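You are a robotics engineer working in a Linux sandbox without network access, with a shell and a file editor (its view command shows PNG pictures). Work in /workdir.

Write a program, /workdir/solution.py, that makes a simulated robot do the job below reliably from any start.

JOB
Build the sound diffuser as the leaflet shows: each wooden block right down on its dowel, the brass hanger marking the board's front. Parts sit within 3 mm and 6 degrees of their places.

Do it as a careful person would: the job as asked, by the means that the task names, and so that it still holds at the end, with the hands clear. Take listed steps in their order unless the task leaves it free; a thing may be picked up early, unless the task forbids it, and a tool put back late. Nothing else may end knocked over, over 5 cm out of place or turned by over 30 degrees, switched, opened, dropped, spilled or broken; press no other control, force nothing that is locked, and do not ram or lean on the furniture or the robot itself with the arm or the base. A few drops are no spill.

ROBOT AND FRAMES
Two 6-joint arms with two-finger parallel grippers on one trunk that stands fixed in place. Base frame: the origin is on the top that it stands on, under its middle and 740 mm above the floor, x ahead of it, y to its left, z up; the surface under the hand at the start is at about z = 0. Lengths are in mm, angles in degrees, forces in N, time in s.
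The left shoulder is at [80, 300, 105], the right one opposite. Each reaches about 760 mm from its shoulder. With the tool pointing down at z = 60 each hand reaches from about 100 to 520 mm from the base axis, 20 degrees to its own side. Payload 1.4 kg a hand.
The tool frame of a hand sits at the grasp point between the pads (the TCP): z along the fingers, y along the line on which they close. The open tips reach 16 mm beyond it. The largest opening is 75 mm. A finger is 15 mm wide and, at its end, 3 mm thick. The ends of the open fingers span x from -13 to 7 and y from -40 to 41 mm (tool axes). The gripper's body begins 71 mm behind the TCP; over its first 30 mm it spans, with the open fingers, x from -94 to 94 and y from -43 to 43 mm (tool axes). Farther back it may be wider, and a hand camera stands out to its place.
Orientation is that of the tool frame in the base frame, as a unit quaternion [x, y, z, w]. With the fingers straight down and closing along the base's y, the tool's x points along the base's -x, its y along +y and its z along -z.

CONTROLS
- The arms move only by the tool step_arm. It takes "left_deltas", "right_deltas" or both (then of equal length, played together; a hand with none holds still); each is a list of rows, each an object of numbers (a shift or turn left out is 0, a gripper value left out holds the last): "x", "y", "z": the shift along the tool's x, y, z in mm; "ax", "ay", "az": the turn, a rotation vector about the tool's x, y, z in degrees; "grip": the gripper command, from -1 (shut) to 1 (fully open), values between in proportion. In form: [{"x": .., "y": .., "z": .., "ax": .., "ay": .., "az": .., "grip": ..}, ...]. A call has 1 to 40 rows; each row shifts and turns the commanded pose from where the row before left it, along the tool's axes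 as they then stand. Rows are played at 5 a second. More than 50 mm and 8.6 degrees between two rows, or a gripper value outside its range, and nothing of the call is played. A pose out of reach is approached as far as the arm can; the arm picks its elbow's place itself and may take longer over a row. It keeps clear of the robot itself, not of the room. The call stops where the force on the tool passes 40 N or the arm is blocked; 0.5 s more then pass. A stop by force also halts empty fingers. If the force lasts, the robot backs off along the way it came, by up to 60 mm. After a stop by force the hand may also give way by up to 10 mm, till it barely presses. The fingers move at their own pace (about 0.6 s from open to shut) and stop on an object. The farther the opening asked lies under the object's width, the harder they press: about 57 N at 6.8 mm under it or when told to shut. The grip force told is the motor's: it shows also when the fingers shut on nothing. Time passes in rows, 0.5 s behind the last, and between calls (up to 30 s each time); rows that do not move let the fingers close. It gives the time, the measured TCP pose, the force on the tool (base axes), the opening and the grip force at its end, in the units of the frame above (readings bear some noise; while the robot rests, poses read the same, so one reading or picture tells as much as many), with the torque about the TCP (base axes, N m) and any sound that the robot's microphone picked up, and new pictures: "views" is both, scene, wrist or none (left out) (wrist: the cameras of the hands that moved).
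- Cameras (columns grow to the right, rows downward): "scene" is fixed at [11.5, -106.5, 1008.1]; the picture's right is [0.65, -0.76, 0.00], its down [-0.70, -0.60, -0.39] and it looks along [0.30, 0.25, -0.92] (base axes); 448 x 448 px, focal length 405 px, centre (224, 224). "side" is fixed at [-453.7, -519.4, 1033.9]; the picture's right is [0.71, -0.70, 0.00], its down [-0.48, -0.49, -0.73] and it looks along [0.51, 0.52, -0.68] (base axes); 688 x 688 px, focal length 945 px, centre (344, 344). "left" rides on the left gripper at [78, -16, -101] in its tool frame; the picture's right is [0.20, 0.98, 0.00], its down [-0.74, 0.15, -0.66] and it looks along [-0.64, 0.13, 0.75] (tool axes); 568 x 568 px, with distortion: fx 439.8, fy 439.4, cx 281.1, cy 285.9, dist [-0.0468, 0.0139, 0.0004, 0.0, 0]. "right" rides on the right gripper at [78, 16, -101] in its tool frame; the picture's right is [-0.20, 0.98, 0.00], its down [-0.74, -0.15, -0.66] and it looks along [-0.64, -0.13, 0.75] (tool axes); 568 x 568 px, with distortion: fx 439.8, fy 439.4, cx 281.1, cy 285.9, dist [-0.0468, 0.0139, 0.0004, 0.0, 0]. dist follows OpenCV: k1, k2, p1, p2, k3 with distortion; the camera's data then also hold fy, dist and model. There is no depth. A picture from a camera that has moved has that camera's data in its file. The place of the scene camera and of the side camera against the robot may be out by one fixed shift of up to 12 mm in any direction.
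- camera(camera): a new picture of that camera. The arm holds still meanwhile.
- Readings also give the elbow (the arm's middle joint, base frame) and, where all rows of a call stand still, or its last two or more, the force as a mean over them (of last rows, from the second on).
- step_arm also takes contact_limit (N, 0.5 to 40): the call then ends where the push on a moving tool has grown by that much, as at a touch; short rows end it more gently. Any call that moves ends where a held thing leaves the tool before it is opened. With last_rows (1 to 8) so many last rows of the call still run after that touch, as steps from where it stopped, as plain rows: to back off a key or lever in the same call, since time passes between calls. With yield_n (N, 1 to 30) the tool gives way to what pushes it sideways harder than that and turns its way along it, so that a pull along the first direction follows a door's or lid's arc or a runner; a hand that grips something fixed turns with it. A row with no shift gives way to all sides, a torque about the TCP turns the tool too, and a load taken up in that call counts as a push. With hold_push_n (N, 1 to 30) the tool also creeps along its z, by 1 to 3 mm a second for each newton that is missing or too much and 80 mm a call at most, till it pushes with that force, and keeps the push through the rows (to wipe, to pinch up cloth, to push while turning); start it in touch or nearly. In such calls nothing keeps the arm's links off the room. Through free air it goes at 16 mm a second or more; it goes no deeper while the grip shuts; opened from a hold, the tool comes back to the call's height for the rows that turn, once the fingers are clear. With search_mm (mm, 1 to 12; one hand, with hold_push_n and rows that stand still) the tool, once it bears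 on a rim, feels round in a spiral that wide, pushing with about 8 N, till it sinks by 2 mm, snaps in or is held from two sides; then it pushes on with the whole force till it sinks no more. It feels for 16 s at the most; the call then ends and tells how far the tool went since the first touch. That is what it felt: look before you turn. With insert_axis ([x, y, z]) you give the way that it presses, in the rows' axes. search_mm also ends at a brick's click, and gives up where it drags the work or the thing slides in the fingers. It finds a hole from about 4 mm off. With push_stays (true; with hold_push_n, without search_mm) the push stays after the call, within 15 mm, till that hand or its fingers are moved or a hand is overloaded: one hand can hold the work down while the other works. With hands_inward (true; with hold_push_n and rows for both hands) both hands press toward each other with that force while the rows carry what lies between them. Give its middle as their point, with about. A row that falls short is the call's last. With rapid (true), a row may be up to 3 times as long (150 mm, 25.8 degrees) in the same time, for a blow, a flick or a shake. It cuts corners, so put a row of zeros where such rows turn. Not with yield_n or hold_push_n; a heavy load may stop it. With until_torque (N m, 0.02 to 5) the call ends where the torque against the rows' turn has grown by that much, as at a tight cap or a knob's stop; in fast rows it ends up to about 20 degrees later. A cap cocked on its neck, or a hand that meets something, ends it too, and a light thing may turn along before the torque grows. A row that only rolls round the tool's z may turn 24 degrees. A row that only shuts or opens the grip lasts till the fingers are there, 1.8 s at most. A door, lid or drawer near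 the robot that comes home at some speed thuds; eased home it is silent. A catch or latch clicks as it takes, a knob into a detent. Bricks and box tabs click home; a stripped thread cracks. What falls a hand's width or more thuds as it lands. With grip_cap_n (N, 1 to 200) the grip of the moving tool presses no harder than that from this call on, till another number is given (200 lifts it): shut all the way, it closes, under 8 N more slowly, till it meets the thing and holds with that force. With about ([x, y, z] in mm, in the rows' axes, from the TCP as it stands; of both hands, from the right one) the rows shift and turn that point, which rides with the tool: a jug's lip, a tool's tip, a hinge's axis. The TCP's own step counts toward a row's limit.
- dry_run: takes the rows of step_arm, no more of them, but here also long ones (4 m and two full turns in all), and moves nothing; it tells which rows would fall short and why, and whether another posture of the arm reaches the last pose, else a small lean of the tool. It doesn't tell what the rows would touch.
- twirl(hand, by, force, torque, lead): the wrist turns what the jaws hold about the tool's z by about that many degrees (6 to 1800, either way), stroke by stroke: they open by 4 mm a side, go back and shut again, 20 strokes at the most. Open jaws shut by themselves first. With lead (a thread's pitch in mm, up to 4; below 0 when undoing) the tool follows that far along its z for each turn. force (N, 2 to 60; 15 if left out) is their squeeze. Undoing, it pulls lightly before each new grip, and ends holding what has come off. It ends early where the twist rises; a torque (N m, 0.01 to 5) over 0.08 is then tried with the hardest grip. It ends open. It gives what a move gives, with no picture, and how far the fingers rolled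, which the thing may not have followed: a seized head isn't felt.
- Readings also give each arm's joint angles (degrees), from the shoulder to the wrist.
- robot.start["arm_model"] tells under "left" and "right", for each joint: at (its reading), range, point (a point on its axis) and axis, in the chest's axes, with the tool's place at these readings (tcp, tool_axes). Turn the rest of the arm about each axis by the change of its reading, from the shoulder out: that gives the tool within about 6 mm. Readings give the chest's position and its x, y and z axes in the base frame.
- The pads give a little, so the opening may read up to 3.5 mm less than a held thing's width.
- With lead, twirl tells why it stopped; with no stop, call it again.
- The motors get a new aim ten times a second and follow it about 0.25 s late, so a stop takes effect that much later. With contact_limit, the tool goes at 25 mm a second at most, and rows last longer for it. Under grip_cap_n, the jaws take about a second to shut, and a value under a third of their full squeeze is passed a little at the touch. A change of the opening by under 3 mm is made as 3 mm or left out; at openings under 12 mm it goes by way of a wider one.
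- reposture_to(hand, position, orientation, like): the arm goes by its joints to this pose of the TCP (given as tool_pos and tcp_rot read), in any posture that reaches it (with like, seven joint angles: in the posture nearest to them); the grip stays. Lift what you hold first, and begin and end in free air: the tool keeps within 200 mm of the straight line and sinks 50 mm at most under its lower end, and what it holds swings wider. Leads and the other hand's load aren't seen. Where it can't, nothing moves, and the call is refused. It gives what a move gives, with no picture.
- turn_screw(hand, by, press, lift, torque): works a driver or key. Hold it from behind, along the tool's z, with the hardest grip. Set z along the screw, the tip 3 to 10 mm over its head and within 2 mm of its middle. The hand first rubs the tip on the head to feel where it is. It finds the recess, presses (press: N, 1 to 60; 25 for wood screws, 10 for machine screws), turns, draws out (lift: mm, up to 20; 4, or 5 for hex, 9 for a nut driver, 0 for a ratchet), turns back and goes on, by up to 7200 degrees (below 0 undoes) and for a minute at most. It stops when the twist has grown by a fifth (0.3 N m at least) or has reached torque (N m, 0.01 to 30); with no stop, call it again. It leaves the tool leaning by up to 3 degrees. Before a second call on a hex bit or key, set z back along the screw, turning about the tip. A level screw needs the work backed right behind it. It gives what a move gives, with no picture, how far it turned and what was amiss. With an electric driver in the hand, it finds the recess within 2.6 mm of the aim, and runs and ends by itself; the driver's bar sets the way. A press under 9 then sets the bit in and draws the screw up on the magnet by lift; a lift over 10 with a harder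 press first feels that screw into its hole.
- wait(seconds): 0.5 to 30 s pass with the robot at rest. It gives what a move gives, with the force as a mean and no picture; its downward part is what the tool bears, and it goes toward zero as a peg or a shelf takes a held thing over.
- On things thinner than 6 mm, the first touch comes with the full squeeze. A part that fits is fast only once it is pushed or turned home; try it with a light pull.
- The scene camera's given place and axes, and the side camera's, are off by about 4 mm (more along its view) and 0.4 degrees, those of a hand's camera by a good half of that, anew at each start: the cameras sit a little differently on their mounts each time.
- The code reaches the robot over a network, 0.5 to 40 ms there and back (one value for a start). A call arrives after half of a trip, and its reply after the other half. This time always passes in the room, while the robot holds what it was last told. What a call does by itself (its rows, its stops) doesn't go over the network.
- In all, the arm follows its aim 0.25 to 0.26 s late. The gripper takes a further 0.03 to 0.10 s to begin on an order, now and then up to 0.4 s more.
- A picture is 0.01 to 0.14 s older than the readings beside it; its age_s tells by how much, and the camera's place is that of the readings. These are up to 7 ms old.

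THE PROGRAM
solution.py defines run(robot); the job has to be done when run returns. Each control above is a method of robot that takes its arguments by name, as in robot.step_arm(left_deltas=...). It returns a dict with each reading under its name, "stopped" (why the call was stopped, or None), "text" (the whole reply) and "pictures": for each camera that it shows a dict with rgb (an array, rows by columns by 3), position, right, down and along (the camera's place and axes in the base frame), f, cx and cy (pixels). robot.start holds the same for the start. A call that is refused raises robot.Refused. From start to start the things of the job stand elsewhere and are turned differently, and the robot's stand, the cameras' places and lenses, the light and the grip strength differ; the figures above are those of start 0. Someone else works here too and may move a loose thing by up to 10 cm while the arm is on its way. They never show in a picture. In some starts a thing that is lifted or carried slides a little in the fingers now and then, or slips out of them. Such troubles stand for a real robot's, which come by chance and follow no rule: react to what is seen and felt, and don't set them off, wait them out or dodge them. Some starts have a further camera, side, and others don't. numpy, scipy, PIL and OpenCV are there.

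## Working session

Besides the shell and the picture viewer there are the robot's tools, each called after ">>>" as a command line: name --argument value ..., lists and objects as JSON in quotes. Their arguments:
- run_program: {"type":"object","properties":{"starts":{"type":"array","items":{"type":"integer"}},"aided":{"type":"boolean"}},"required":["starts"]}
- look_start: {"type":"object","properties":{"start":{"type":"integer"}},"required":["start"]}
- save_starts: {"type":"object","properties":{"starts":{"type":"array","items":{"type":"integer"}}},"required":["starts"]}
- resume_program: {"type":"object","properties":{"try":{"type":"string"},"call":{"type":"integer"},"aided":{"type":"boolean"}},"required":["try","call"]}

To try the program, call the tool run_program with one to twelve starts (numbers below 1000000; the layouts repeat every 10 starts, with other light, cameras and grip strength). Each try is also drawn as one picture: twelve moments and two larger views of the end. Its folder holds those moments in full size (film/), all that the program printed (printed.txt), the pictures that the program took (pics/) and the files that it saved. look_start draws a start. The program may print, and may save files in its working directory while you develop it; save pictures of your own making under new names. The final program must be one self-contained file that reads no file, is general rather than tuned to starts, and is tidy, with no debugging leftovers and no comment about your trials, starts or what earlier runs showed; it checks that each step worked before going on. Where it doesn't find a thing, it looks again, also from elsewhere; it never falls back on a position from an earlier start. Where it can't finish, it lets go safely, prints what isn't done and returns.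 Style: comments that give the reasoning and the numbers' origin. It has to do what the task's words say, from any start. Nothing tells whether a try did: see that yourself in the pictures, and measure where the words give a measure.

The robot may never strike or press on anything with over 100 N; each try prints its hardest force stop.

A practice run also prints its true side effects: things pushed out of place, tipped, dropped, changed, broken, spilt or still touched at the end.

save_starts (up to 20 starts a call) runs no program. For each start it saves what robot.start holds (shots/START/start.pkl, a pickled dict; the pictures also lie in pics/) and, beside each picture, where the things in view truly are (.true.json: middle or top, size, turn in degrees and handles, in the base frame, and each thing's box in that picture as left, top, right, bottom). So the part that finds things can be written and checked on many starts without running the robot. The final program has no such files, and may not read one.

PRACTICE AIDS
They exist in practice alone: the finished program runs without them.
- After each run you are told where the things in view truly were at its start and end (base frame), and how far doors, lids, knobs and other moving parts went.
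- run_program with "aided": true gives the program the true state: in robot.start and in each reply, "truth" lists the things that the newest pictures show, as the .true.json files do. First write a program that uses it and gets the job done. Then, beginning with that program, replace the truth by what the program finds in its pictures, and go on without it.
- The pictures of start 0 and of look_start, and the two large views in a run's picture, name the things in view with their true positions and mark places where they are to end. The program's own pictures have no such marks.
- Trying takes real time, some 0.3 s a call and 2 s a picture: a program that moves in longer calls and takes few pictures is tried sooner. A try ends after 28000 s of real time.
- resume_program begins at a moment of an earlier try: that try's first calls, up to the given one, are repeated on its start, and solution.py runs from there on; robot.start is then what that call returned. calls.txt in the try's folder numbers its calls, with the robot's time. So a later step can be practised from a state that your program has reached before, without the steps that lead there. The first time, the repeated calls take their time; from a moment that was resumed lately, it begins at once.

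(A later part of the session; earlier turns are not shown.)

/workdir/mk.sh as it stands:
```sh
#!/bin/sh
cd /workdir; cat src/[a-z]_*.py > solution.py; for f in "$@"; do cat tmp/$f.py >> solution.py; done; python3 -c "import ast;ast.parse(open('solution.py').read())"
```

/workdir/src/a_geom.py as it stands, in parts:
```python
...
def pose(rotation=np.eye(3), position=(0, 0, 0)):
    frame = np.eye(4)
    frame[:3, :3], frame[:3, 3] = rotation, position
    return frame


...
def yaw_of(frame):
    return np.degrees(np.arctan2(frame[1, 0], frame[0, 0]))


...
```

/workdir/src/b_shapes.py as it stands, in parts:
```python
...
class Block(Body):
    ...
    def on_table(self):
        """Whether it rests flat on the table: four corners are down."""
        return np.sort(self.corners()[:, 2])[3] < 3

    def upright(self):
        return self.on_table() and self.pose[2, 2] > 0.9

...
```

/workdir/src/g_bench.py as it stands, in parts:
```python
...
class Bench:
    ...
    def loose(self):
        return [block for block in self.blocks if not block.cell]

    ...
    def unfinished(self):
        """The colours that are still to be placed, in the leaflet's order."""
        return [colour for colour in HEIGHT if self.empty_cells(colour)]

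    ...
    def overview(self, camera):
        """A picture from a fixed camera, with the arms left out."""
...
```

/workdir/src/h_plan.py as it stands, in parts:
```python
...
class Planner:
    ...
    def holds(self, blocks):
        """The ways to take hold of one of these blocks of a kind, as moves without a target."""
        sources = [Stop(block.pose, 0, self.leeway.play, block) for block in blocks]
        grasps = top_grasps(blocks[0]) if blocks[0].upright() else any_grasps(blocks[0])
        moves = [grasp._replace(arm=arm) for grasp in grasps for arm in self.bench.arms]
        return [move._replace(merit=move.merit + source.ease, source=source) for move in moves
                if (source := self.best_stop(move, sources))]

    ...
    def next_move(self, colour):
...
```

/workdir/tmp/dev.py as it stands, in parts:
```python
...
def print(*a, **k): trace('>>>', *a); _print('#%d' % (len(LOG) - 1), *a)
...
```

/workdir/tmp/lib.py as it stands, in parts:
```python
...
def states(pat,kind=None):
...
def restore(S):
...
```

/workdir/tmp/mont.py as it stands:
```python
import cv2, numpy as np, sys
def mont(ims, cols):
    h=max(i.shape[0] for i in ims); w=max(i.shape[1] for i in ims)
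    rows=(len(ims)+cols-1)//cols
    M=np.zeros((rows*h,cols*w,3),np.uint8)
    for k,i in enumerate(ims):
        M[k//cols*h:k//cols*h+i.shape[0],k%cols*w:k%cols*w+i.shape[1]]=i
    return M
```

```bash
cd /workdir && cat src/i_job.py; cat tmp/dev.py tmp/drop1.py tmp/drop.py
```

```text
# --------------------------------------------------------------------------------------
# Doing the job
# --------------------------------------------------------------------------------------
TOUCH = 18.0                # N; the joints' friction alone reads as up to 15
NUDGES = np.array([(0, 0, 0), (0, 0, 0), (1, 0, 0), (-1, 0, 0), (0, 1, 0), (0, -1, 0)])
MOST_STEPS, MOST_TROUBLES = 120, 9      # in all (undisturbed: about 20), and in a row
ROUNDS = grid((430, 290, 150), (-230, -90, 50, 190, 330), (0,))     # looks that cover the table


class Job:
    def __init__(self, robot):
        self.robot, self.bench = robot, Bench(robot)
        self.arms, self.planner = self.bench.arms, Planner(self.bench)
        self.active = None      # the arm that is at work

    # ----- getting about -----
    def travel(self, arm, goal, opening=None):
        path, arm.parked = self.planner.route(arm, goal, arm.skin()), False
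        if not path:
            raise Trouble("there is no free way")
        if arm.follow(path, opening=opening) or not within(arm.pose, goal, 30, 12):
            # Only the way back is sure to be free.
            reached = length(path - arm.angles).argmin()
            arm.follow([arm.angles, *path[reached::-1][:6]])
            raise Trouble("the arm was stopped on its way")

    def park(self, arm):
        """Out to its own side, clear of the other arm and of the fixed camera's sight."""
        if not arm.parked:
            self.travel(arm, pose(leaning(25 * arm.sign, 5), (280, 400 * arm.sign, 155)))
            arm.parked = True

    def take_turn(self, arm):
        """Only one arm is over the work at a time."""
        for other in self.arms:
            if other is not arm:
                self.park(other)
        self.active = arm

    # ----- finding and calibrating -----
    def look_at(self, faces, anchor=None):
        """A hand's view of one of the faces (middle, normal); None if no hand gets there."""
        lookout = self.planner.lookout(faces)
        if not lookout:
            return None
        self.planner.looks.append(lookout)
        arm, tool = lookout
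        self.take_turn(arm)
        self.travel(arm, tool, OPEN)
        return self.bench.look(arm, anchor)

    def views(self, scene):
        """Pictures of the table from one place after another."""
        yield scene
        if "side" in self.robot.start["pictures"]:
            yield self.bench.overview("side")
        yield from filter(None, (self.look_at([(place, UP)]) for place in ROUNDS))

    def calibrate(self, arm):
        """Looks at the board with the hand turned three ways; more if a look fails."""
        bench, good = self.bench, 0
        self.take_turn(arm)
        for yaw, lean, height in ((-45, 10, 60), (0, 10, 45), (-90, 5, 45),
                                  (-25, 20, 70), (-65, 15, 50), (20, 5, 55)):
            tool = self.planner.vantage(arm, bench.board.pose[:3, 3], yaw * arm.sign, lean, height)
            try:
                self.travel(arm, tool, OPEN)
                bench.look(arm, bench.board)
            except Trouble:
                continue
            arm.calibrated, good = True, good + 1
            if good == 3:
                return bench.place_fixtures()
        arm.uncalibrate()
        raise Trouble(f"the {arm.side} hand does not see the board")

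    def overlook(self):
        """Parks the arms and checks the table in the fixed camera's view, which it returns."""
        for arm in self.arms:
            self.park(arm)
        scene = self.bench.overview("scene")
        self.bench.forget(self.bench.moved(scene))
        self.bench.find_kit(scene)
        return scene

    def survey(self):
        """Brings what is known about the table up to date."""
        bench, scene = self.bench, self.overlook()
        if not any(map(bench.find_kit, self.views(scene))):
            raise Trouble("the board or the leaflet is not found")
        if not bench.blocks:
            bench.find_laid_out(scene)
        for arm in self.arms:
            if not arm.calibrated:
                self.calibrate(arm)
        hints = list(bench.hints(scene))
        for place in (*hints, *hints, *ROUNDS):     # a second look is from another side
            if bench.sought() and (view := self.look_at([(place, UP)])):
                bench.search(view)
        for block in bench.loose() * 2:     # two looks at most
            if not (block.upright() or block.hole_known) and block in bench.blocks:
                self.look_at(block.ends(), block)

    # ----- handling -----
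    def pick(self, move):
        arm, grasp, source = move.arm, move.grasp, move.source
        bench, block = self.bench, source.block
        block.pose, known = source.frame, len(bench.blocks)
        self.travel(arm, backed(block.pose @ grasp, source.lift), move.width + source.play)
        for _ in range(3):
            bench.look(arm, block)
            if block.cell or not within(block.pose, source.frame, 20, 30):
                raise Trouble("the block does not lie as it was thought to")
            goal = block.pose @ grasp
            if within(backed(goal, source.lift), arm.pose, 10, 5):
                break
            arm.line(backed(goal, source.lift))
        if len(bench.blocks) < known or bench.moved(bench.overview("scene")):
            raise Trouble("something has been moved")       # it may be in the hand's way now

        arm.settle(backed(goal, source.lift - HOVER + 6), 2.5)
        if arm.line(goal, contact_limit=TOUCH) or not arm.settle(goal, 1.5, 4):
            raise Trouble("the fingers met something on the way down")
        bench.forget([block])
        arm.grip(0)
        if abs(arm.opening + 1 - move.width) > 3:   # the pads give by about 1 mm
            raise Trouble("the fingers did not close on the block")
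        arm.load, arm.grasp = block, inverse(arm.pose) @ block.pose
        arm.grasp[1, 3] = 0                     # the fingers have centred it

    def withdraw(self, arm):
        """Slowly straight up, if the hand or its load is down among the seated blocks."""
        points = apply(arm.pose, arm.skin())
        tops = [block.top() for block in self.bench.seated() if block.distance(points).min() < 5]
        if self.bench.board.distance(points).min() < DOWEL:
            tops.append(DOWEL_TOP)
        if tops and max(tops) + 8 > points[:, 2].min():
            arm.line(raised(arm.pose, max(tops) + 8 - points[:, 2].min()), speed=10)

    def release(self, arm, frame):
        """Lets go of the block, which is at this pose, and checks that it stays there."""
        block, arm.load = arm.load, None
        block.pose = frame
        self.bench.blocks.append(block)
        arm.grip(arm.opening + 1 + RELEASE_PLAY)
        arm.line(raised(arm.pose, block.top() + 15 - apply(arm.pose, TIP)[:, 2].min()))
        self.bench.look(arm, block)

    def set_down(self, arm, frame):
        self.withdraw(arm)
        self.travel(arm, raised(frame, HOVER) @ inverse(arm.grasp))
        self.bench.look(arm)
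        arm.settle(raised(frame, 5) @ inverse(arm.grasp), 3)
        arm.press(frame @ inverse(arm.grasp), (4, 12), -1.5)
        block = Block(arm.load.colour, arm.pose @ arm.grasp)
        if block.bottom() > 6:
            raise Trouble("the block does not come down to the table")
        self.release(arm, block.levelled().pose)

    def seat(self, arm, cell, frame):
        """Lowers the block past each neighbour's top and the dowel's tip, and presses it home."""
        bench, block, board = self.bench, arm.load, self.bench.board
        quarter = next(quarter for quarter in quarters(np.eye(4))
                       if within(board.seat(cell) @ quarter, frame, np.inf, 45))
        to_foot = pose(position=(0, 0, -block.height / 2))

        def tool_for(level, above, nudge=0):
            shift = self.planner.berth(block, cell, level) + nudge + (0, 0, level + above)
            return shifted(board.seat(cell) @ quarter, shift) @ inverse(arm.grasp)

        def line_up(level, nudge):
            # The hole's chamfer takes up about 1.5 mm.
            slop = 0.8 if level == DOWEL else 1.2
            arm.settle(tool_for(level, 5, nudge), slop, 3, arm.grasp @ to_foot)

        def goes_home():
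            arm.press(tool_for(0, 0), (5, 12, 20), -0.8)
            return (arm.pose @ arm.grasp)[2, 3] - board.seat(cell)[2, 3] < 3

        levels = self.planner.levels(cell)
        self.travel(arm, tool_for(levels[0], 14))
        bench.look(arm, board)
        seen_from = arm.pose[2, 3]
        for level in levels:
            for attempt, nudge in enumerate(NUDGES):
                line_up(level, nudge)
                if attempt or seen_from - arm.pose[2, 3] > 25:      # errors grow with the way
                    bench.look(arm, board)
                    seen_from = arm.pose[2, 3]
                    line_up(level, nudge)
                if arm.press(tool_for(level, 0, nudge), (8, 14), 3) and (level > DOWEL or goes_home()):
                    break
            else:
                raise Trouble("the block does not go in")
        self.release(arm, board.seat(cell) @ quarter)

    def let_go(self, arm):
        """The last resort: straight down till the block rests on something, and open."""
        depth = apply(arm.pose, arm.skin())[:, 2].min()
        arm.line(raised(arm.pose, -depth), contact_limit=TOUCH)
        arm.load = None
        arm.grip(arm.opening + RELEASE_PLAY)
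        arm.line(raised(arm.pose, 60))

    def free_hands(self):
        """Ends whatever a trouble broke off: nothing held, and the hands out of the work."""
        for arm in self.arms:
            if arm.shut and not arm.load:
                arm.grip(arm.opening + RELEASE_PLAY)
            self.withdraw(arm)
            if arm.load:
                self.overlook()
                self.set_down(arm, self.planner.resting_place(arm))
            self.park(arm)

    # ----- the whole job -----
    def step(self, troubled):
        """Does the next thing that is needed; returns whether the job is done."""
        bench = self.bench
        if troubled:
            self.free_hands()
        if troubled or not bench.all_found() or not bench.unfinished():
            self.survey()
        if not bench.unfinished():
            return True
        move = self.planner.next_move(bench.unfinished()[0])
        self.take_turn(move.arm)
        self.pick(move)
        if move.target.cell:
            self.seat(move.arm, move.target.cell, move.target.frame)
        else:
            self.set_down(move.arm, move.target.frame)
        return False

    def build(self):
        troubles = 0
        for _ in range(MOST_STEPS):
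            try:
                if self.step(troubles > 0):
                    return
                troubles = 0
            except (Trouble, self.robot.Refused) as trouble:
                print("Looking again:", trouble)
                troubles += 1
                if troubles == MOST_TROUBLES:
                    return
                if self.active:
                    self.planner.failures.append((self.active, self.active.pose))
                    if troubles % 4 == 0:       # the fault may lie in what the arm has learnt
                        self.active.uncalibrate()

    def finish(self):
        """Leaves the hands empty and clear, and says what is not done."""
        for attempt in range(4):
            try:
                for arm in self.arms:
                    if arm.load and attempt > 1:
                        self.let_go(arm)
                self.free_hands()
                break
            except (Trouble, self.robot.Refused) as trouble:
                print("Clearing the hands:", trouble)
        missing = [f"{len(self.bench.empty_cells(colour))} {colour}" for colour in self.bench.unfinished()]
        if not self.bench.board.plan:
            print("Not done: the leaflet could not be read, so no block was placed.")
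        elif missing:
            print("Not done: blocks still to be placed:", ", ".join(missing))
        else:
            print("Done: every block is on its dowel.")


def run(robot):
    job = Job(robot)
    try:
        job.build()
    finally:
        job.finish()

# ======== development hooks ========
import pickle, time, traceback, os
np.set_printoptions(precision=1, suppress=True, linewidth=200)
DRY = []; LOG = []; FITS = []; STATES = []; NOTES = []
def deg(t): return t * [1, 1, 1, 57.3, 57.3, 57.3]
def draw(view, S, z=1):
    im = cv2.resize((255*(view.rgb[..., ::-1].clip(0, 255)/255)**.7).astype(np.uint8), None, fx=z, fy=z, interpolation=cv2.INTER_CUBIC)
    for c in cv2.findContours(cv2.resize(view.clear, None, fx=z, fy=z, interpolation=0), cv2.RETR_LIST, cv2.CHAIN_APPROX_SIMPLE)[0]: cv2.polylines(im, [c], True, (255, 128, 0), 1)
    for s in S:
        for u, g in zip(s.pixels, s.agree):
            cv2.circle(im, tuple((((u+.5)*z-.5)*16).round().astype(int)), int(14*z), (0, 255, 0) if g > .4 else (0, 0, 255) if g < .1 else (0, 255, 255), -1, cv2.LINE_AA, 4)
    return im
_print = print; OUT = open('trace.txt', 'w')
def trace(*a): _print(*a, file=OUT, flush=True)
def print(*a, **k): trace('>>>', *a); _print('#%d' % (len(LOG) - 1), *a)
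class Spy:
    def __init__(s, robot): s.r = robot; s.start = robot.start; s.Refused = robot.Refused; s.n = 0; s.truth = robot.start.get('truth'); LOG.append(('start', {}, robot.start))
    def __getattr__(s, name):
        def call(**kw):
            s.n += 1; r = getattr(s.r, name)(**kw); LOG.append((name, kw, {k: v for k, v in r.items() if k != 'pictures'}))
            if name == 'dry_run' and 'short' in r['text']: DRY.append(r['text'])
            if r.get('truth'): s.truth = r['truth']
            if name == 'step_arm':
                for side in ('left', 'right'):
                    if side + '_deltas' in kw:
                        extra = [k for k, v in r.items() if not k.startswith(('left_', 'right_', 'chest', 'stopped')) and k not in ('text', 'time', 'truth', 'pictures') and 'joints allow' not in k]
                        trace('  #%d t%.1f %s n%d' % (s.n, r['time'], side[0], len(kw[side + '_deltas'])), np.array(r[side + '_tool_pos']), 'F', np.array(r[side + '_contact_force']), 'w', r[side + '_gripper_width'], {k: v for k, v in kw.items() if 'deltas' not in k} or '', (r['stopped'] or '')[:70], extra or '')
            return r
        return call
def wrap(cls, name):
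    def deco(f):
        old = getattr(cls, name); setattr(cls, name, lambda self, *a, **k: f(old, self, *a, **k))
    return deco
_fit = fit
def fit(view, *a, **k):
    s = _fit(view, *a, **k); FITS.append(s); return s
def state(b, kind, arm=None, anchor=None):
    STATES.append(dict(n=b.robot.n, kind=kind, side=arm and arm.side, anchor='board' if anchor is b.board else None if anchor is None else b.blocks.index(anchor),
        arms=[dict({k: copy.deepcopy(getattr(a, k)) for k in ('errors', 'covariance', 'residual', 'reading', 'opening', 'grasp', 'mount', 'mount_support', 'calibrated')}, load=a.load and a.load.colour) for a in b.arms],
        board=b.board.pose.copy(), found=b.board_found, plan=b.board.plan, leaflet=b.leaflet and b.leaflet.pose.copy(), blocks=[(k.colour, k.pose.copy(), k.cell, k.quarter) for k in b.blocks], truth=b.robot.truth))
def name(b): return b.colour + str(b.cell or b.pose[:3, 3].round())
@wrap(Bench, 'align')
def _(old, self, arm, view, bodies):
    load = [s for s in FITS if s.bodies == [arm.load]]; FITS.clear(); p = arm.pose; S = old(self, arm, view, bodies); self.last = S
    load = sorted(load, key=lambda s: -s.support(arm.load)[1])[:1]
    trace('  #%d look %d %.2f fits %d' % (self.robot.n, *S.support(*bodies), len(FITS)), 'jump', deg(twist_between(arm.pose, p)),
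          *(('load %d %.2f' % load[0].support(arm.load), deg(twist_between(arm.grasp, pose(DOWN)))) if load else ()), *['LOST ' + name(b) for b in bodies[1:] if b not in self.blocks])
    cv2.imwrite('look%03d.jpg' % self.robot.n, draw(view, [S] + load)); FITS.clear(); return S
@wrap(Bench, 'look')
def _(old, self, arm, anchor=None):
    state(self, 'look', arm, anchor); FITS.clear(); was = anchor and anchor.pose
    try: return old(self, arm, anchor)
    finally:
        if isinstance(anchor, Block): trace('     anchor', lie(anchor), '%d %.2f' % self.last.support(anchor), deg(twist_between(anchor.pose, was)))
@wrap(Bench, 'moved')
def _(old, self, view):
    state(self, 'check'); FITS.clear(); gone = old(self, view); B = [s for s in FITS if isinstance(s.bodies[0], Board)]
    trace('  #%d check' % self.robot.n, ' '.join('%s%d/%.2f' % (getattr(s.bodies[0], 'colour', 'B__')[2], *s.support(*s.bodies)) for s in FITS), *[deg(twist_between(s.bodies[0].pose, self.board.pose))[[0, 1, 5]] for s in B], *['LOST ' + (name(b) if b is not self.board else 'BOARD') for b in gone])
    if gone: cv2.imwrite('look%03d.jpg' % self.robot.n, draw(view, FITS, 2))
    return gone
def lie(b): return name(b) + ('' if b.upright() else ' ax%s%s%s' % (b.pose[:3, 2].round(2) * 10, '' if b.on_table() else ' stray', ' hk' * b.hole_known))
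for _n in ('search', 'find_laid_out'):
    @wrap(Bench, _n)
    def _(old, self, view):
        state(self, 'search'); was = list(self.blocks); t = time.process_time(); old(self, view); new = [b for b in self.blocks if b not in was]
        trace('  #%d search %.1fs' % (self.robot.n, time.process_time() - t), [lie(b) for b in new], 'all' if self.all_found() else 'LACKING')
        if new: cv2.imwrite('found%03d.jpg' % self.robot.n, draw(view, [_fit(view, FIXED, [copy.copy(b)], (2,), self.things([b])) for b in new]))
@wrap(Planner, 'lookout')
def _(old, self, faces):
    r = old(self, faces); trace('LOOKOUT', faces[0][0], len(faces), r and (r[0].side, r[1][:3, 3], round(yaw_of(r[1] @ pose(DOWN))))); return r
_hole = shows_hole
def shows_hole(view, end, screens):
    r = _hole(view, end, screens)
    if r is not None and (r or end[2, 2] < .9): trace('     hole', r, end[:3, 3], end[:3, 2] * 10)
    return r
@wrap(Arm, 'press')
def _(old, self, goal, depths, sunk):
    before = twist_between(self.pose, goal); r = old(self, goal, depths, sunk); trace('     press', depths, r, deg(before), deg(twist_between(self.pose, goal))); return r
@wrap(Planner, 'next_move')
def _(old, self, colour):
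    state(self.bench, 'plan'); t = time.process_time(); DRY.clear(); n = self.bench.robot.n; m = old(self, colour)
    trace('MOVE', lie(m.source.block), m.arm.side, 'lean %.0f lift %.0f ease %.0f %.0f' % (np.degrees(np.arctan2(m.grasp[0, 2], -m.grasp[2, 2])), m.source.lift, m.source.ease, m.target.ease), m.target.cell or (m.target.frame[:3, 3], m.target.frame[2, 2].round()), 'w%.0f cpu %.1f dry %d/%d' % (m.width, time.process_time() - t, len(DRY), self.bench.robot.n - n)); return m
_run = run
def run(robot):
    try: _run(Spy(robot))
    except Exception: trace(traceback.format_exc()); print('CRASH', traceback.format_exc().splitlines()[-1])
    finally: pickle.dump(LOG, open('log.pkl', 'wb')); pickle.dump(STATES, open('states.pkl', 'wb'))
SEED, MOST_DROPS, CHANCE, KINDS = 0, 4, 0.6, ['table', 'table', 'board']

# ======== development scenario: the program itself lets blocks fall, to practise the recovery ========
_rng = {}
@wrap(Job, 'pick')
def _(old, self, move):
    old(self, move); arm, source = move.arm, move.source
    if not _rng: _rng.update(r=np.random.default_rng(int(self.robot.start['pictures']['scene']['rgb'].sum()) + SEED), n=0, done=set())
    r = _rng['r']; block = arm.load
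    if _rng['n'] >= MOST_DROPS or block.colour in _rng['done'] or source.frame[2, 2] < .9 or r.random() > CHANCE: return
    _rng['n'] += 1; _rng['done'].add(block.colour); kind = r.choice(KINDS); self.withdraw(arm); bench = self.bench
    if kind == 'table':
        tool = raised(arm.pose, r.uniform(25, 60)); arm.line(tool)
        for _ in range(20):
            goal = nudged(tool, np.r_[0, 0, 0, tool[:3, 1] * np.radians(r.choice([-1, 1]) * r.uniform(28, 45))])
            if arm.slack(goal).min() > 0 and bench.clearance(apply(goal, arm.skin())) > 5: arm.line(goal); break
    else:
        for _ in range(50):
            goal = pose(leaning(r.uniform(-80, 20) * arm.sign, r.uniform(-10, 30)), bench.board.pose[:3, 3] + [*r.uniform(-70, 70, 2), 40])
            while bench.clearance(apply(goal, arm.skin())) < 18: goal = raised(goal, 3)
            if arm.slack(goal).min() > 0: self.travel(arm, goal); break
    trace('DROP', kind, block.colour, (arm.pose @ arm.grasp)[:3, 3]); arm.load = None; arm.grip(55); self.robot.wait(seconds=1)
    raise Trouble('dropped for practice: ' + kind + ' ' + block.colour)
```

```bash
cd /workdir && cat tmp/mock.py && cat > tmp/t45.py <<'EOF'
from lib import *
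for run in sys.argv[1:]:
    A=states(run)
    k=max(i for i,s in enumerate(A) if s['kind']=='plan');S=A[k]
    C=[s for s in A[:k] if s['kind']=='check'][-1]
    c,_,_=restore(C);c.overview('scene')
    b,_,_=restore(S);b.bare=c.bare
    for a in b.arms: a.parked=True
    P=Planner(b);t=time.time()
    try:
        m=P.next_move(b.unfinished()[0]);print(run,m.source.block.colour,m.arm.side,m.width,P.leeway,(m.source.frame@m.grasp)[:3,2:].T,m.source.ease,m.target.frame[:3,2:].T,time.time()-t)
    except Trouble as e: print(run,e,time.time()-t)
EOF
cd tmp && OMP_NUM_THREADS=1 python3 t45.py 011_start2 011_start3 011_start6 011_start4
```

```text
# a crude stand-in for the robot, to smoke-test the logic offline:  mock.py start scenario [seed]
import sys,os,pickle,json,time
start,scenario=int(sys.argv[1]),sys.argv[2];seed=int(sys.argv[3]) if len(sys.argv)>3 else 0
d=f'/workdir/tmp/mock/{start}_{scenario}_{seed}';os.system(f'rm -rf {d}');os.makedirs(d);os.chdir(d)
import glob
exec(compile('\n'.join(open(f).read() for f in sorted(glob.glob('/workdir/src/[a-z]_*.py'))+['/workdir/tmp/dev.py']),'src','exec'))
PLAN={(r,c):dict(K='black',R='red',B='blue',W='white')[ch] for r,row in enumerate(['KRBW','WB.K','RKWB','.WBR']) for c,ch in enumerate(row) if ch!='.'}
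TABLE=np.array([125,115,85.])
def rgb(t,base=TABLE): return (base+5)*np.exp([t[0]+t[2],t[2],t[1]+t[2]])-5
class Mock:
    class Refused(Exception): pass
    def __init__(s):
        s.start=pickle.load(open(f'/workdir/shots/{start}/start.pkl','rb'));s.rng=np.random.default_rng(seed);s.t=0;s.picks=0
        th=json.load(open(glob.glob(f'/workdir/shots/{start}/pics/*scene.true.json')[0]));th=th if isinstance(th,list) else th['things']
        b=[t for t in th if 'board' in t['name']][0];R=about_z(b['yaw']+90);s.board=Board(pose(R,np.array(b['centre'])*[1,1,0]+R@[11,0,0]));s.board.plan=PLAN
        s.blocks=[Block(t['name'].split()[0],pose(about_z(t['yaw']),[*t['centre'][:2],HEIGHT[t['name'].split()[0]]/2])) for t in th if 'block' in t['name']]
        s.leaflet=pose(about_y(-60),(560,0,65.6));s.tool={};s.width={};s.mount={};s.held={}
        for side in('left','right'):
            s.tool[side]=pose(Rotation.from_quat(s.start[side+'_tcp_rot']).as_matrix(),s.start[side+'_tool_pos']);s.width[side]=75.
            s.mount[side]=inverse(s.tool[side])@View(s.start['pictures'][side]).pose;s.held[side]=None
        s.cmd=dict(s.tool)
    def reply(s,**k):
        r=dict(time=s.t,stopped=None,text='',pictures={})
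        for side,T in s.tool.items(): r.update({side+'_tool_pos':T[:3,3].tolist(),side+'_tcp_rot':Rotation.from_matrix(T[:3,:3]).as_quat().tolist(),side+'_gripper_width':s.width[side],side+'_contact_force':[0,0,0.]})
        return {**r,**k}
    def dry_run(s,left_deltas=None,right_deltas=None):
        if not 1<=len(left_deltas or right_deltas)<=40: raise s.Refused('dry rows')
        return dict(stopped=None,text='every row is in reach')
    def wait(s,seconds): return s.reply()
    def floor(s,k):
        c=apply(inverse(s.board.pose),k.pose[:3,3])
        return FLOOR if abs(c[:2]).max()<85 else 0
    def scatter(s,k,how,far=45):
        p0=k.pose[:2,3]
        for _ in range(999):
            R=about_z(s.rng.uniform(0,360))@about_y(dict(stand=0,lie=90,down=180,board=s.rng.uniform(70,90))[how]);p=p0+s.rng.normal(size=2)*far
            if how=='board': p=s.board.pose[:2,3]+s.rng.uniform(-50,50,2)
            k.pose=pose(R,(*p,0));k.pose=raised(k.pose,-k.corners()[:,2].min()+DOWEL_TOP*(how=='board'));o=[x for x in s.blocks if x is not k]+[s.board,Leaflet(s.leaflet),Post((0,0),90,99)]
            if how=='board':
                while room_at(apply(k.pose,k.skin()),o).min()<0: k.pose=raised(k.pose,1)
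                break
            if room_at(apply(k.pose,k.skin()),o).min()>3 and p[0]>100: break
        _print('   mock:',k.colour,how,k.pose[:3,3])
    def step_arm(s,left_deltas=None,right_deltas=None,contact_limit=None):
        side,rows=('left',left_deltas) if left_deltas is not None else ('right',right_deltas)
        if not 1<=len(rows)<=40: raise s.Refused('rows %d'%len(rows))
        for row in rows:
            v=np.array([row.get(k,0) for k in('x','y','z','ax','ay','az')],float)
            if length(v[:3])>50 or length(v[3:])>8.6 or abs(row.get('grip',0))>1: raise s.Refused('row too long')
        for row in rows:
            v=np.array([row.get(k,0) for k in('x','y','z','ax','ay','az')],float);s.t+=.2
            T=s.cmd[side]=s.cmd[side]@pose(turn(np.radians(v[3:])),v[:3]);h=s.held[side]
            if h:
                k=h[0];k.pose=T@h[1];lack=max(0,s.floor(k)-k.corners()[:,2].min()) if not h[2] else 0;T=raised(T,lack);k.pose=T@h[1]
                if k.pose[2,3]>h[3]+25:
                    h[2]=0
                    if h[4]: s.held[side]=None;s.width[side]=0;s.scatter(k,h[4]);s.tool[side]=T;return s.reply(stopped='lost')
            s.tool[side]=T
            pts=apply(T,Fingers(s.width[side]).skin());o=[x for x in s.blocks if not(h and x is h[0])]
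            gap=min(room_at(pts,o+[s.board]).min(),pts[:,2].min(),room_at(apply(h[0].pose,h[0].skin()),o).min()+1.5 if h else 9)
            if gap<-1: _print('   mock: COLLISION %.1f at t%.1f'%(gap,s.t))
            if 'grip' in row:
                w=(row['grip']+1)/2*75
                if w==0 and not h:
                    k=min(s.blocks,key=lambda k:k.distance(apply(T,PAD_MIDDLE)))
                    if k.distance(apply(T,PAD_MIDDLE))<0:
                        g=inverse(T)@k.pose;g[1,3]=0;s.picks+=1;w=2*abs(g[1,:3])@k.half-1
                        s.held[side]=[k,g,1,k.pose[2,3],s.rng.choice(['lie','lie','down','board']) if 'slip' in scenario and s.picks%5==1 and s.picks<20 else None]
                        if 'board' in scenario and s.picks==6:
                            new=nudged(s.board.pose,np.r_[8,-9,0,0,0,.12])
                            for x in s.blocks:
                                if s.floor(x): x.pose=new@inverse(s.board.pose)@x.pose
                            s.board.pose=new
                        if 'move' in scenario and s.picks in(2,9): s.scatter([x for x in s.blocks if not s.floor(x) and x is not k][0],'stand',60)
                        if 'gone' in scenario and s.picks==2: s.blocks.remove([x for x in s.blocks if x.colour=='white' and not s.floor(x) and x is not k][0])
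                elif h and w>s.width[side]+3:
                    s.held[side]=None;k=h[0];k.pose=raised(k.levelled().pose,s.floor(k))
                s.width[side]=w
        return s.reply()
    def camera(s,camera):
        pic=dict(s.start['pictures'][camera]);pic['dist']=None;v=View(pic)
        if camera in s.tool: v.pose=s.tool[camera]@s.mount[camera]
        Z=3;im=np.zeros((v.rgb.shape[0]*Z,v.rgb.shape[1]*Z,3),np.uint8);im[:]=TABLE
        def poly(P,c):
            if (apply(inverse(v.pose),P)[:,2]>8).all(): cv2.fillConvexPoly(im,cv2.convexHull((((v.project(P)+.5)*Z-.5).clip(-3e4,3e4)*16).round().astype(np.int32)),np.clip(c,0,255).tolist(),8,4)
        def box(F,lo,hi,c):
            for k in range(3):
                for sg,e in((-1,lo),(1,hi)):
                    P=grid(*np.array([lo,hi],float).T);P=apply(F,P[P[:,k]==e[k]]);n=F[:3,k]*sg
                    if n@(v.eye-P[0])>0: poly(P,c*(.85+.15*n[2]+.1*n[0]+.06*n[1]))
        sq=lambda h,z=0:grid((-h,h),(-h,h),(z,));paper=rgb((.05,-.05,.6));L=s.leaflet
        poly(apply(L,grid((-76,231),(-86,337),(0,))),paper);poly(apply(L,sq(PANEL_HALF)),rgb(COLOURS['wood'][0]))
        for c in CELLS: poly(apply(L,cell_middle(c)*Leaflet.SCALE+sq(PITCH*Leaflet.SCALE/2)),rgb(PRINT[PLAN.get(c)],paper))
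        B=s.board.pose;wood=rgb(COLOURS['wood'][0]);poly(apply(B,grid((-104,-80),(-13.1,13.1),(7.9,))),rgb(COLOURS['brass'][0]))
        box(B,(-81.9,-81.9,3.5),(81.9,81.9,RIM),wood*1.15);poly(apply(B,sq(73.1,RIM)),wood*.85)
        for at in(-PITCH,0,PITCH):
            for P in(grid((at-.4,at+.4),(-73,73),(FLOOR,)),grid((-73,73),(at-.4,at+.4),(FLOOR,))): poly(apply(B,P),wood*.55)
        ring=np.array([about_z(a)[:,0] for a in range(0,360,20)])
        for c in PLAN: poly(apply(B,np.vstack([cell_middle(c,FLOOR)+4*ring,cell_middle(c,DOWEL_TOP-1.5)+4*ring,cell_middle(c,DOWEL_TOP)+3*ring])),wood*1.15)
        for k in sorted(s.blocks,key=lambda k:-length((k.pose[:3,3]-v.eye)[:2])+.3*(k.corners()[:,2].min()>25)*1e3):
            c=rgb(COLOURS[k.colour][0])*1.1;box(k.pose,-k.half+.2,k.half-.2,c);m,n=k.ends()[1]
            if n@(v.eye-m)>0: poly(apply(k.pose,4.5*ring-(0,0,k.height/2)),c*.45)
        im=cv2.resize(im,None,fx=1/Z,fy=1/Z,interpolation=cv2.INTER_AREA)+s.rng.normal(size=v.rgb.shape)*1.
        pic.update(rgb=im.clip(0,255).astype(np.uint8),position=v.eye,right=v.pose[:3,0],down=v.pose[:3,1],along=v.pose[:3,2]);return s.reply(pictures={camera:pic})
Arm.find_fingers=lambda s,v:None;SAG=0
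m=Mock();t=time.time();run(m)
ok=sum(any(k.colour==c and within(k.pose,q,2,4) for k in m.blocks for q in quarters(m.board.seat(cell))) for cell,c in PLAN.items())
_print('mock end',start,scenario,seed,'seated',ok,'calls',len(LOG),'%.0fs'%(time.time()-t))
011_start2 no black block can be taken to its place 6.487725496292114
011_start3 red right 47.0 Leeway(room=4, play=15) [[  0.25   0.07  -0.97]
 [329.16  69.76  56.23]] 8.494694285435376 [[  0.    1.    0. ]
 [160.   80.   17.5]] 30.631835460662842
011_start6 white left 35.0 Leeway(room=4, play=15) [[  0.22  -0.73  -0.65]
 [136.35  65.09  29.53]] 10.271989812285925 [[ -0.24  -0.24   0.94]
 [160.   -20.    18.2 ]] 7.712799549102783
011_start4 no white block can be taken to its place 4.929946660995483
```

```bash
cd /workdir/tmp && cat > t48.py <<'EOF'
from lib import *
import collections
run=sys.argv[1]
A=states(run)
k=max(i for i,s in enumerate(A) if s['kind']=='plan');S=A[k]
C=[s for s in A[:k] if s['kind']=='check'][-1]
c,_,_=restore(C);v=c.overview('scene')
b,_,_=restore(S);b.bare=c.bare
for a in b.arms: a.parked=True
P=Planner(b)
print('board',b.board.pose[:3,3],yaw_of(b.board.pose),'leaflet',b.leaflet.pose[:3,3],yaw_of(b.leaflet.pose))
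for k in b.loose(): print(k.colour,k.pose[:3,3],k.pose[:3,2],k.on_table(),k.upright())
for t in S['truth']: print(t['name'],t['centre'],t.get('yaw'))
for lw in (AMPLE,TIGHT):
    P.leeway=lw
    for k in b.loose():
        if not k.upright():
            H=P.holds([k]);print(lw,k.colour,len(H))
            for h in H[:10]: print('   ',h.arm.side,h.width,(h.source.frame@h.grasp)[:3,2:].T.ravel(),h.source.ease)
cv2.imwrite('a.png',cv2.resize(v.rgb[...,::-1].astype(np.uint8),None,fx=2,fy=2,interpolation=cv2.INTER_CUBIC))
EOF
rm -f a.png; OMP_NUM_THREADS=1 python3 t48.py 011_start2
```

```text
board [378.8  104.71   0.01] -4.693301407469572 leaflet [532.06   3.65  64.44] -1.8748418819617336
black [483.46 127.02  17.5 ] [-0.03 -1.    0.  ] True False
diffuser board [377.0, 98.0, 16.0] -95.0
white diffuser block [335.0, 119.0, 31.0] -95.0
white diffuser block [368.0, 80.0, 31.0] -95.0
white diffuser block [410.0, 149.0, 31.0] 175.0
red diffuser block [329.0, 47.0, 42.0] -95.0
white diffuser block [438.0, 38.0, 31.0] 175.0
red diffuser block [443.0, 111.0, 42.0] -93.0
blue diffuser block [332.0, 83.0, 52.0] -95.0
red diffuser block [374.0, 153.0, 42.0] -5.0
blue diffuser block [407.0, 114.0, 52.0] -5.0
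black diffuser block [401.0, 41.0, 63.0] -5.0
blue diffuser block [440.0, 74.0, 52.0] -96.0
black diffuser block [371.0, 116.0, 63.0] -95.0
blue diffuser block [365.0, 44.0, 52.0] -94.0
black diffuser block [492.0, 119.0, 18.0] 178.0
white piano key [307.0, 371.0, 8.0] -91.0
Leeway(room=4, play=15) black 0
Leeway(room=2, play=9) black 0
```

View /workdir/tmp/a.png

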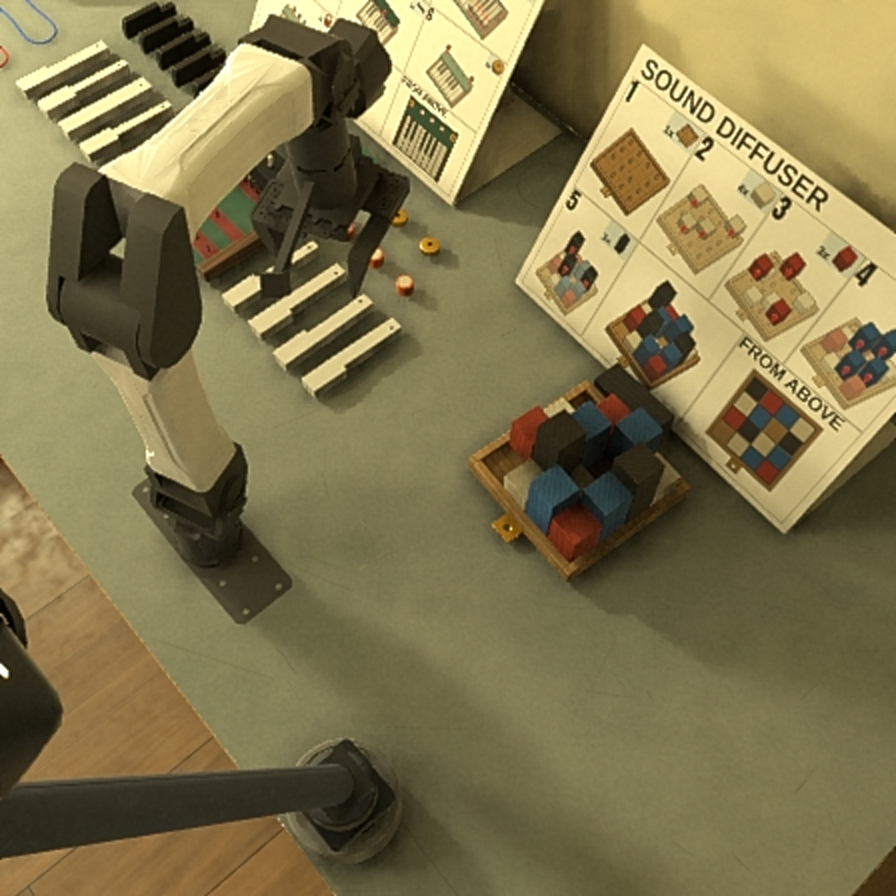

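```bash
cd /workdir/tmp && rm -f a.png; OMP_NUM_THREADS=1 python3 t48.py 011_start4; (OMP_NUM_THREADS=1 timeout 1500 python3 mock.py 3 slip 1 > m_a.txt 2>&1 &) ; (OMP_NUM_THREADS=1 timeout 1500 python3 mock.py 5 moveboard 1 > m_b.txt 2>&1 &) ; sleep 1
```

```text
board [354.43  94.03  -0.03] 0.8753672143229396 leaflet [ 545.08 -142.06   65.29] 3.816515895189612
red [306.74 -51.52  23.5 ] [-0. -0.  1.] True True
red [ 268.11 -125.51   23.53] [ 0. -0.  1.] True True
red [145.67 -73.93  23.55] [-0. -0.  1.] True True
blue [411.43 289.06  33.94] [-0. -0.  1.] True True
blue [397.39 226.94  33.96] [-0.  0.  1.] True True
blue [307.78 297.11  33.94] [-0.  0.  1.] True True
blue [452.99 231.45  34.01] [-0. -0.  1.] True True
black [ 390.86 -137.74   44.51] [0. 0. 1.] True True
black [447.93 -31.19  44.54] [ 0. -0.  1.] True True
black [377.85 -54.03  44.47] [0. 0. 1.] True True
white [ 86.34 364.13 136.2 ] [-0.11  0.96  0.24] False False
diffuser board [349.0, 94.0, 16.0] -89.0
white diffuser block [342.0, 76.0, 31.0] -89.0
white diffuser block [-51.0, 105.0, 18.0] -96.0
white diffuser block [305.0, 111.0, 31.0] 0.0
red diffuser block [150.0, -73.0, 24.0] -95.0
white diffuser block [377.0, 149.0, 31.0] -89.0
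red diffuser block [311.0, -51.0, 24.0] -85.0
blue diffuser block [314.0, 297.0, 34.0] -86.0
red diffuser block [272.0, -125.0, 24.0] -99.0
blue diffuser block [404.0, 227.0, 34.0] -90.0
black diffuser block [383.0, -54.0, 45.0] -70.0
blue diffuser block [418.0, 289.0, 34.0] -69.0
black diffuser block [395.0, -138.0, 45.0] -64.0
blue diffuser block [459.0, 231.0, 34.0] -89.0
black diffuser block [453.0, -31.0, 45.0] -125.0
white piano key [304.0, 422.0, 8.0] -89.0
Leeway(room=4, play=15) white 0
Leeway(room=2, play=9) white 0
```

View /workdir/tmp/a.png

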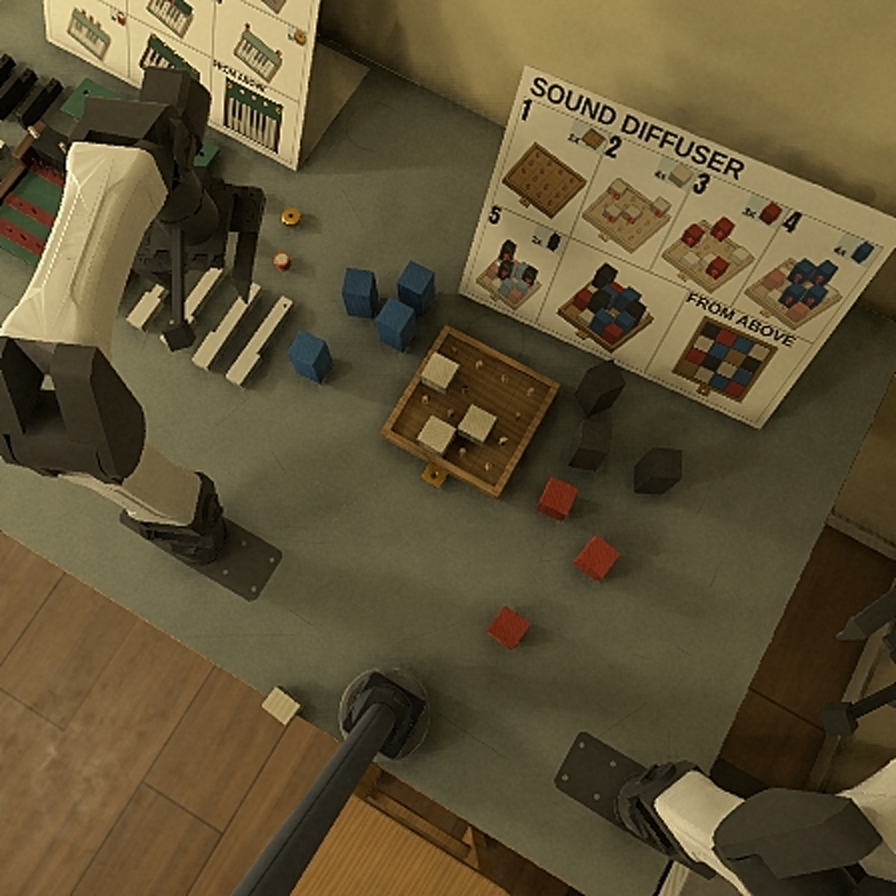

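```bash
cd /workdir/tmp && for i in $(seq 1 56); do if grep -q "mock end" m_a.txt && grep -q "mock end" m_b.txt; then break; fi; sleep 10; done; cat m_a.txt; echo ----; cat m_b.txt
```

```text
#35 Not done: blocks still to be placed: 4 white, 3 red, 4 blue, 3 black
#35 CRASH TypeError: 'NoneType' object is not subscriptable
mock end 3 slip 1 seated 0 calls 36 15s
----
#33 Not done: blocks still to be placed: 4 white, 3 red, 4 blue, 3 black
#33 CRASH TypeError: 'NoneType' object is not subscriptable
mock end 5 moveboard 1 seated 0 calls 34 16s
```

```bash
cd /workdir/tmp && tail -30 mock/3_slip_1/trace.txt
```

```text
  #10 t7.4 l n9 [260.1  86.6 134.2] F [0. 0. 0.] w 75.0   
  #11 look 723 0.94 fits 1 jump [0.1 0.  0.  0.  0.  0. ]
  #13 t11.0 l n18 [322.  137.6 134.2] F [0. 0. 0.] w 75.0   
  #14 look 726 0.91 fits 1 jump [ 0.  -0.2  0.1  0.1  0.  -0. ]
  #16 t15.6 l n23 [280.2 400.5 155.1] F [0. 0. 0.] w 75.0   
  #18 t19.0 r n17 [278.1  42.5 149. ] F [0. 0. 0.] w 75.0   
  #19 look 780 0.91 fits 1 jump [-0.1 -0.  -0.2  0.  -0.  -0. ]
  #21 t20.8 r n9 [260.   86.4 134.2] F [0. 0. 0.] w 75.0   
  #22 look 733 0.92 fits 1 jump [ 0.1 -0.2 -0.   0.1  0.   0. ]
  #24 t24.4 r n18 [322.1  35.4 134.2] F [0. 0. 0.] w 75.0   
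  #25 look 619 0.94 fits 1 jump [ 0.1  0.   0.   0.   0.  -0. ]
MOVE white[265. 232.  13.] left lean 8 lift 36 ease 13 10 (3, 1) w35 cpu 2.3 dry 0/2
  #29 t29.0 r n23 [ 279.9 -399.4  155.2] F [0. 0. 0.] w 75.0   
  #31 t30.6 l n8 [261.4 231.3  62.5] F [0. 0. 0.] w 50.0   
  #32 look 301 0.89 fits 1 jump [ 0.1  0.1  0.1 -0.  -0.1 -0. ]
     anchor white[265. 232.  13.] 52 0.86 [-0.5  0.2  0.  -0.   0.   0.5]
  #35 t32.2 l n8 [279.9 400.5 154.8] F [0. 0. 0.] w 50.0   
>>> Not done: blocks still to be placed: 4 white, 3 red, 4 blue, 3 black
Traceback (most recent call last):
  File "src", line 2166, in run
  File "src", line 2077, in run
  File "src", line 2041, in build
  File "src", line 2030, in step
  File "src", line 1920, in pick
  File "src", line 2113, in <lambda>
  File "src", line 2139, in _
  File "src", line 2139, in <genexpr>
TypeError: 'NoneType' object is not subscriptable

>>> CRASH TypeError: 'NoneType' object is not subscriptable
```

```bash
cd /workdir/tmp && sed -i "s/getattr(s.bodies\[0\], 'colour', 'B__')\[2\]/(s.bodies[0].colour or 'B__')[2]/" dev.py && (OMP_NUM_THREADS=1 timeout 1500 python3 mock.py 3 slip 1 > m_a.txt 2>&1 &) ; (OMP_NUM_THREADS=1 timeout 1500 python3 mock.py 5 moveboard 1 > m_b.txt 2>&1 &) ; sleep 5; for i in $(seq 1 56); do if grep -q "mock end" m_a.txt && grep -q "mock end" m_b.txt; then break; fi; sleep 10; done; cat m_a.txt; echo ----; cat m_b.txt
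```

```text
   mock: white lie [299.6 225.2  17.5]
#38 Looking again: the block slipped out of the fingers
   mock: white lie [146.7  68.3  17.5]
#149 Looking again: the block slipped out of the fingers
   mock: red lie [ 294.6 -122.6   17.5]
#249 Looking again: the block slipped out of the fingers
   mock: blue lie [355.1 212.5  17.5]
#359 Looking again: the block slipped out of the fingers
#518 Done: every block is on its dowel.
mock end 3 slip 1 seated 14 calls 519 280s
----
   mock: white stand [202.6 132.3  13. ]
#74 Looking again: the white block is not where it was
   mock: blue stand [352.5 301.   34. ]
#248 Looking again: something has been moved
#456 Done: every block is on its dowel.
mock end 5 moveboard 1 seated 14 calls 457 194s
```

```bash
cd /workdir && sed -i 's/^SEED, MOST_DROPS.*/SEED, MOST_DROPS, CHANCE, KINDS = 1, 3, 0.5, ["table", "table", "board"]/' tmp/drop1.py && ./mk.sh dev drop1 drop && rm -rf tmp/src_013 && cp -r src tmp/src_013 && cd tmp && (OMP_NUM_THREADS=1 timeout 3000 python3 mock.py 7 gone 1 > m_c.txt 2>&1 &)
```

```text
(no output)
```

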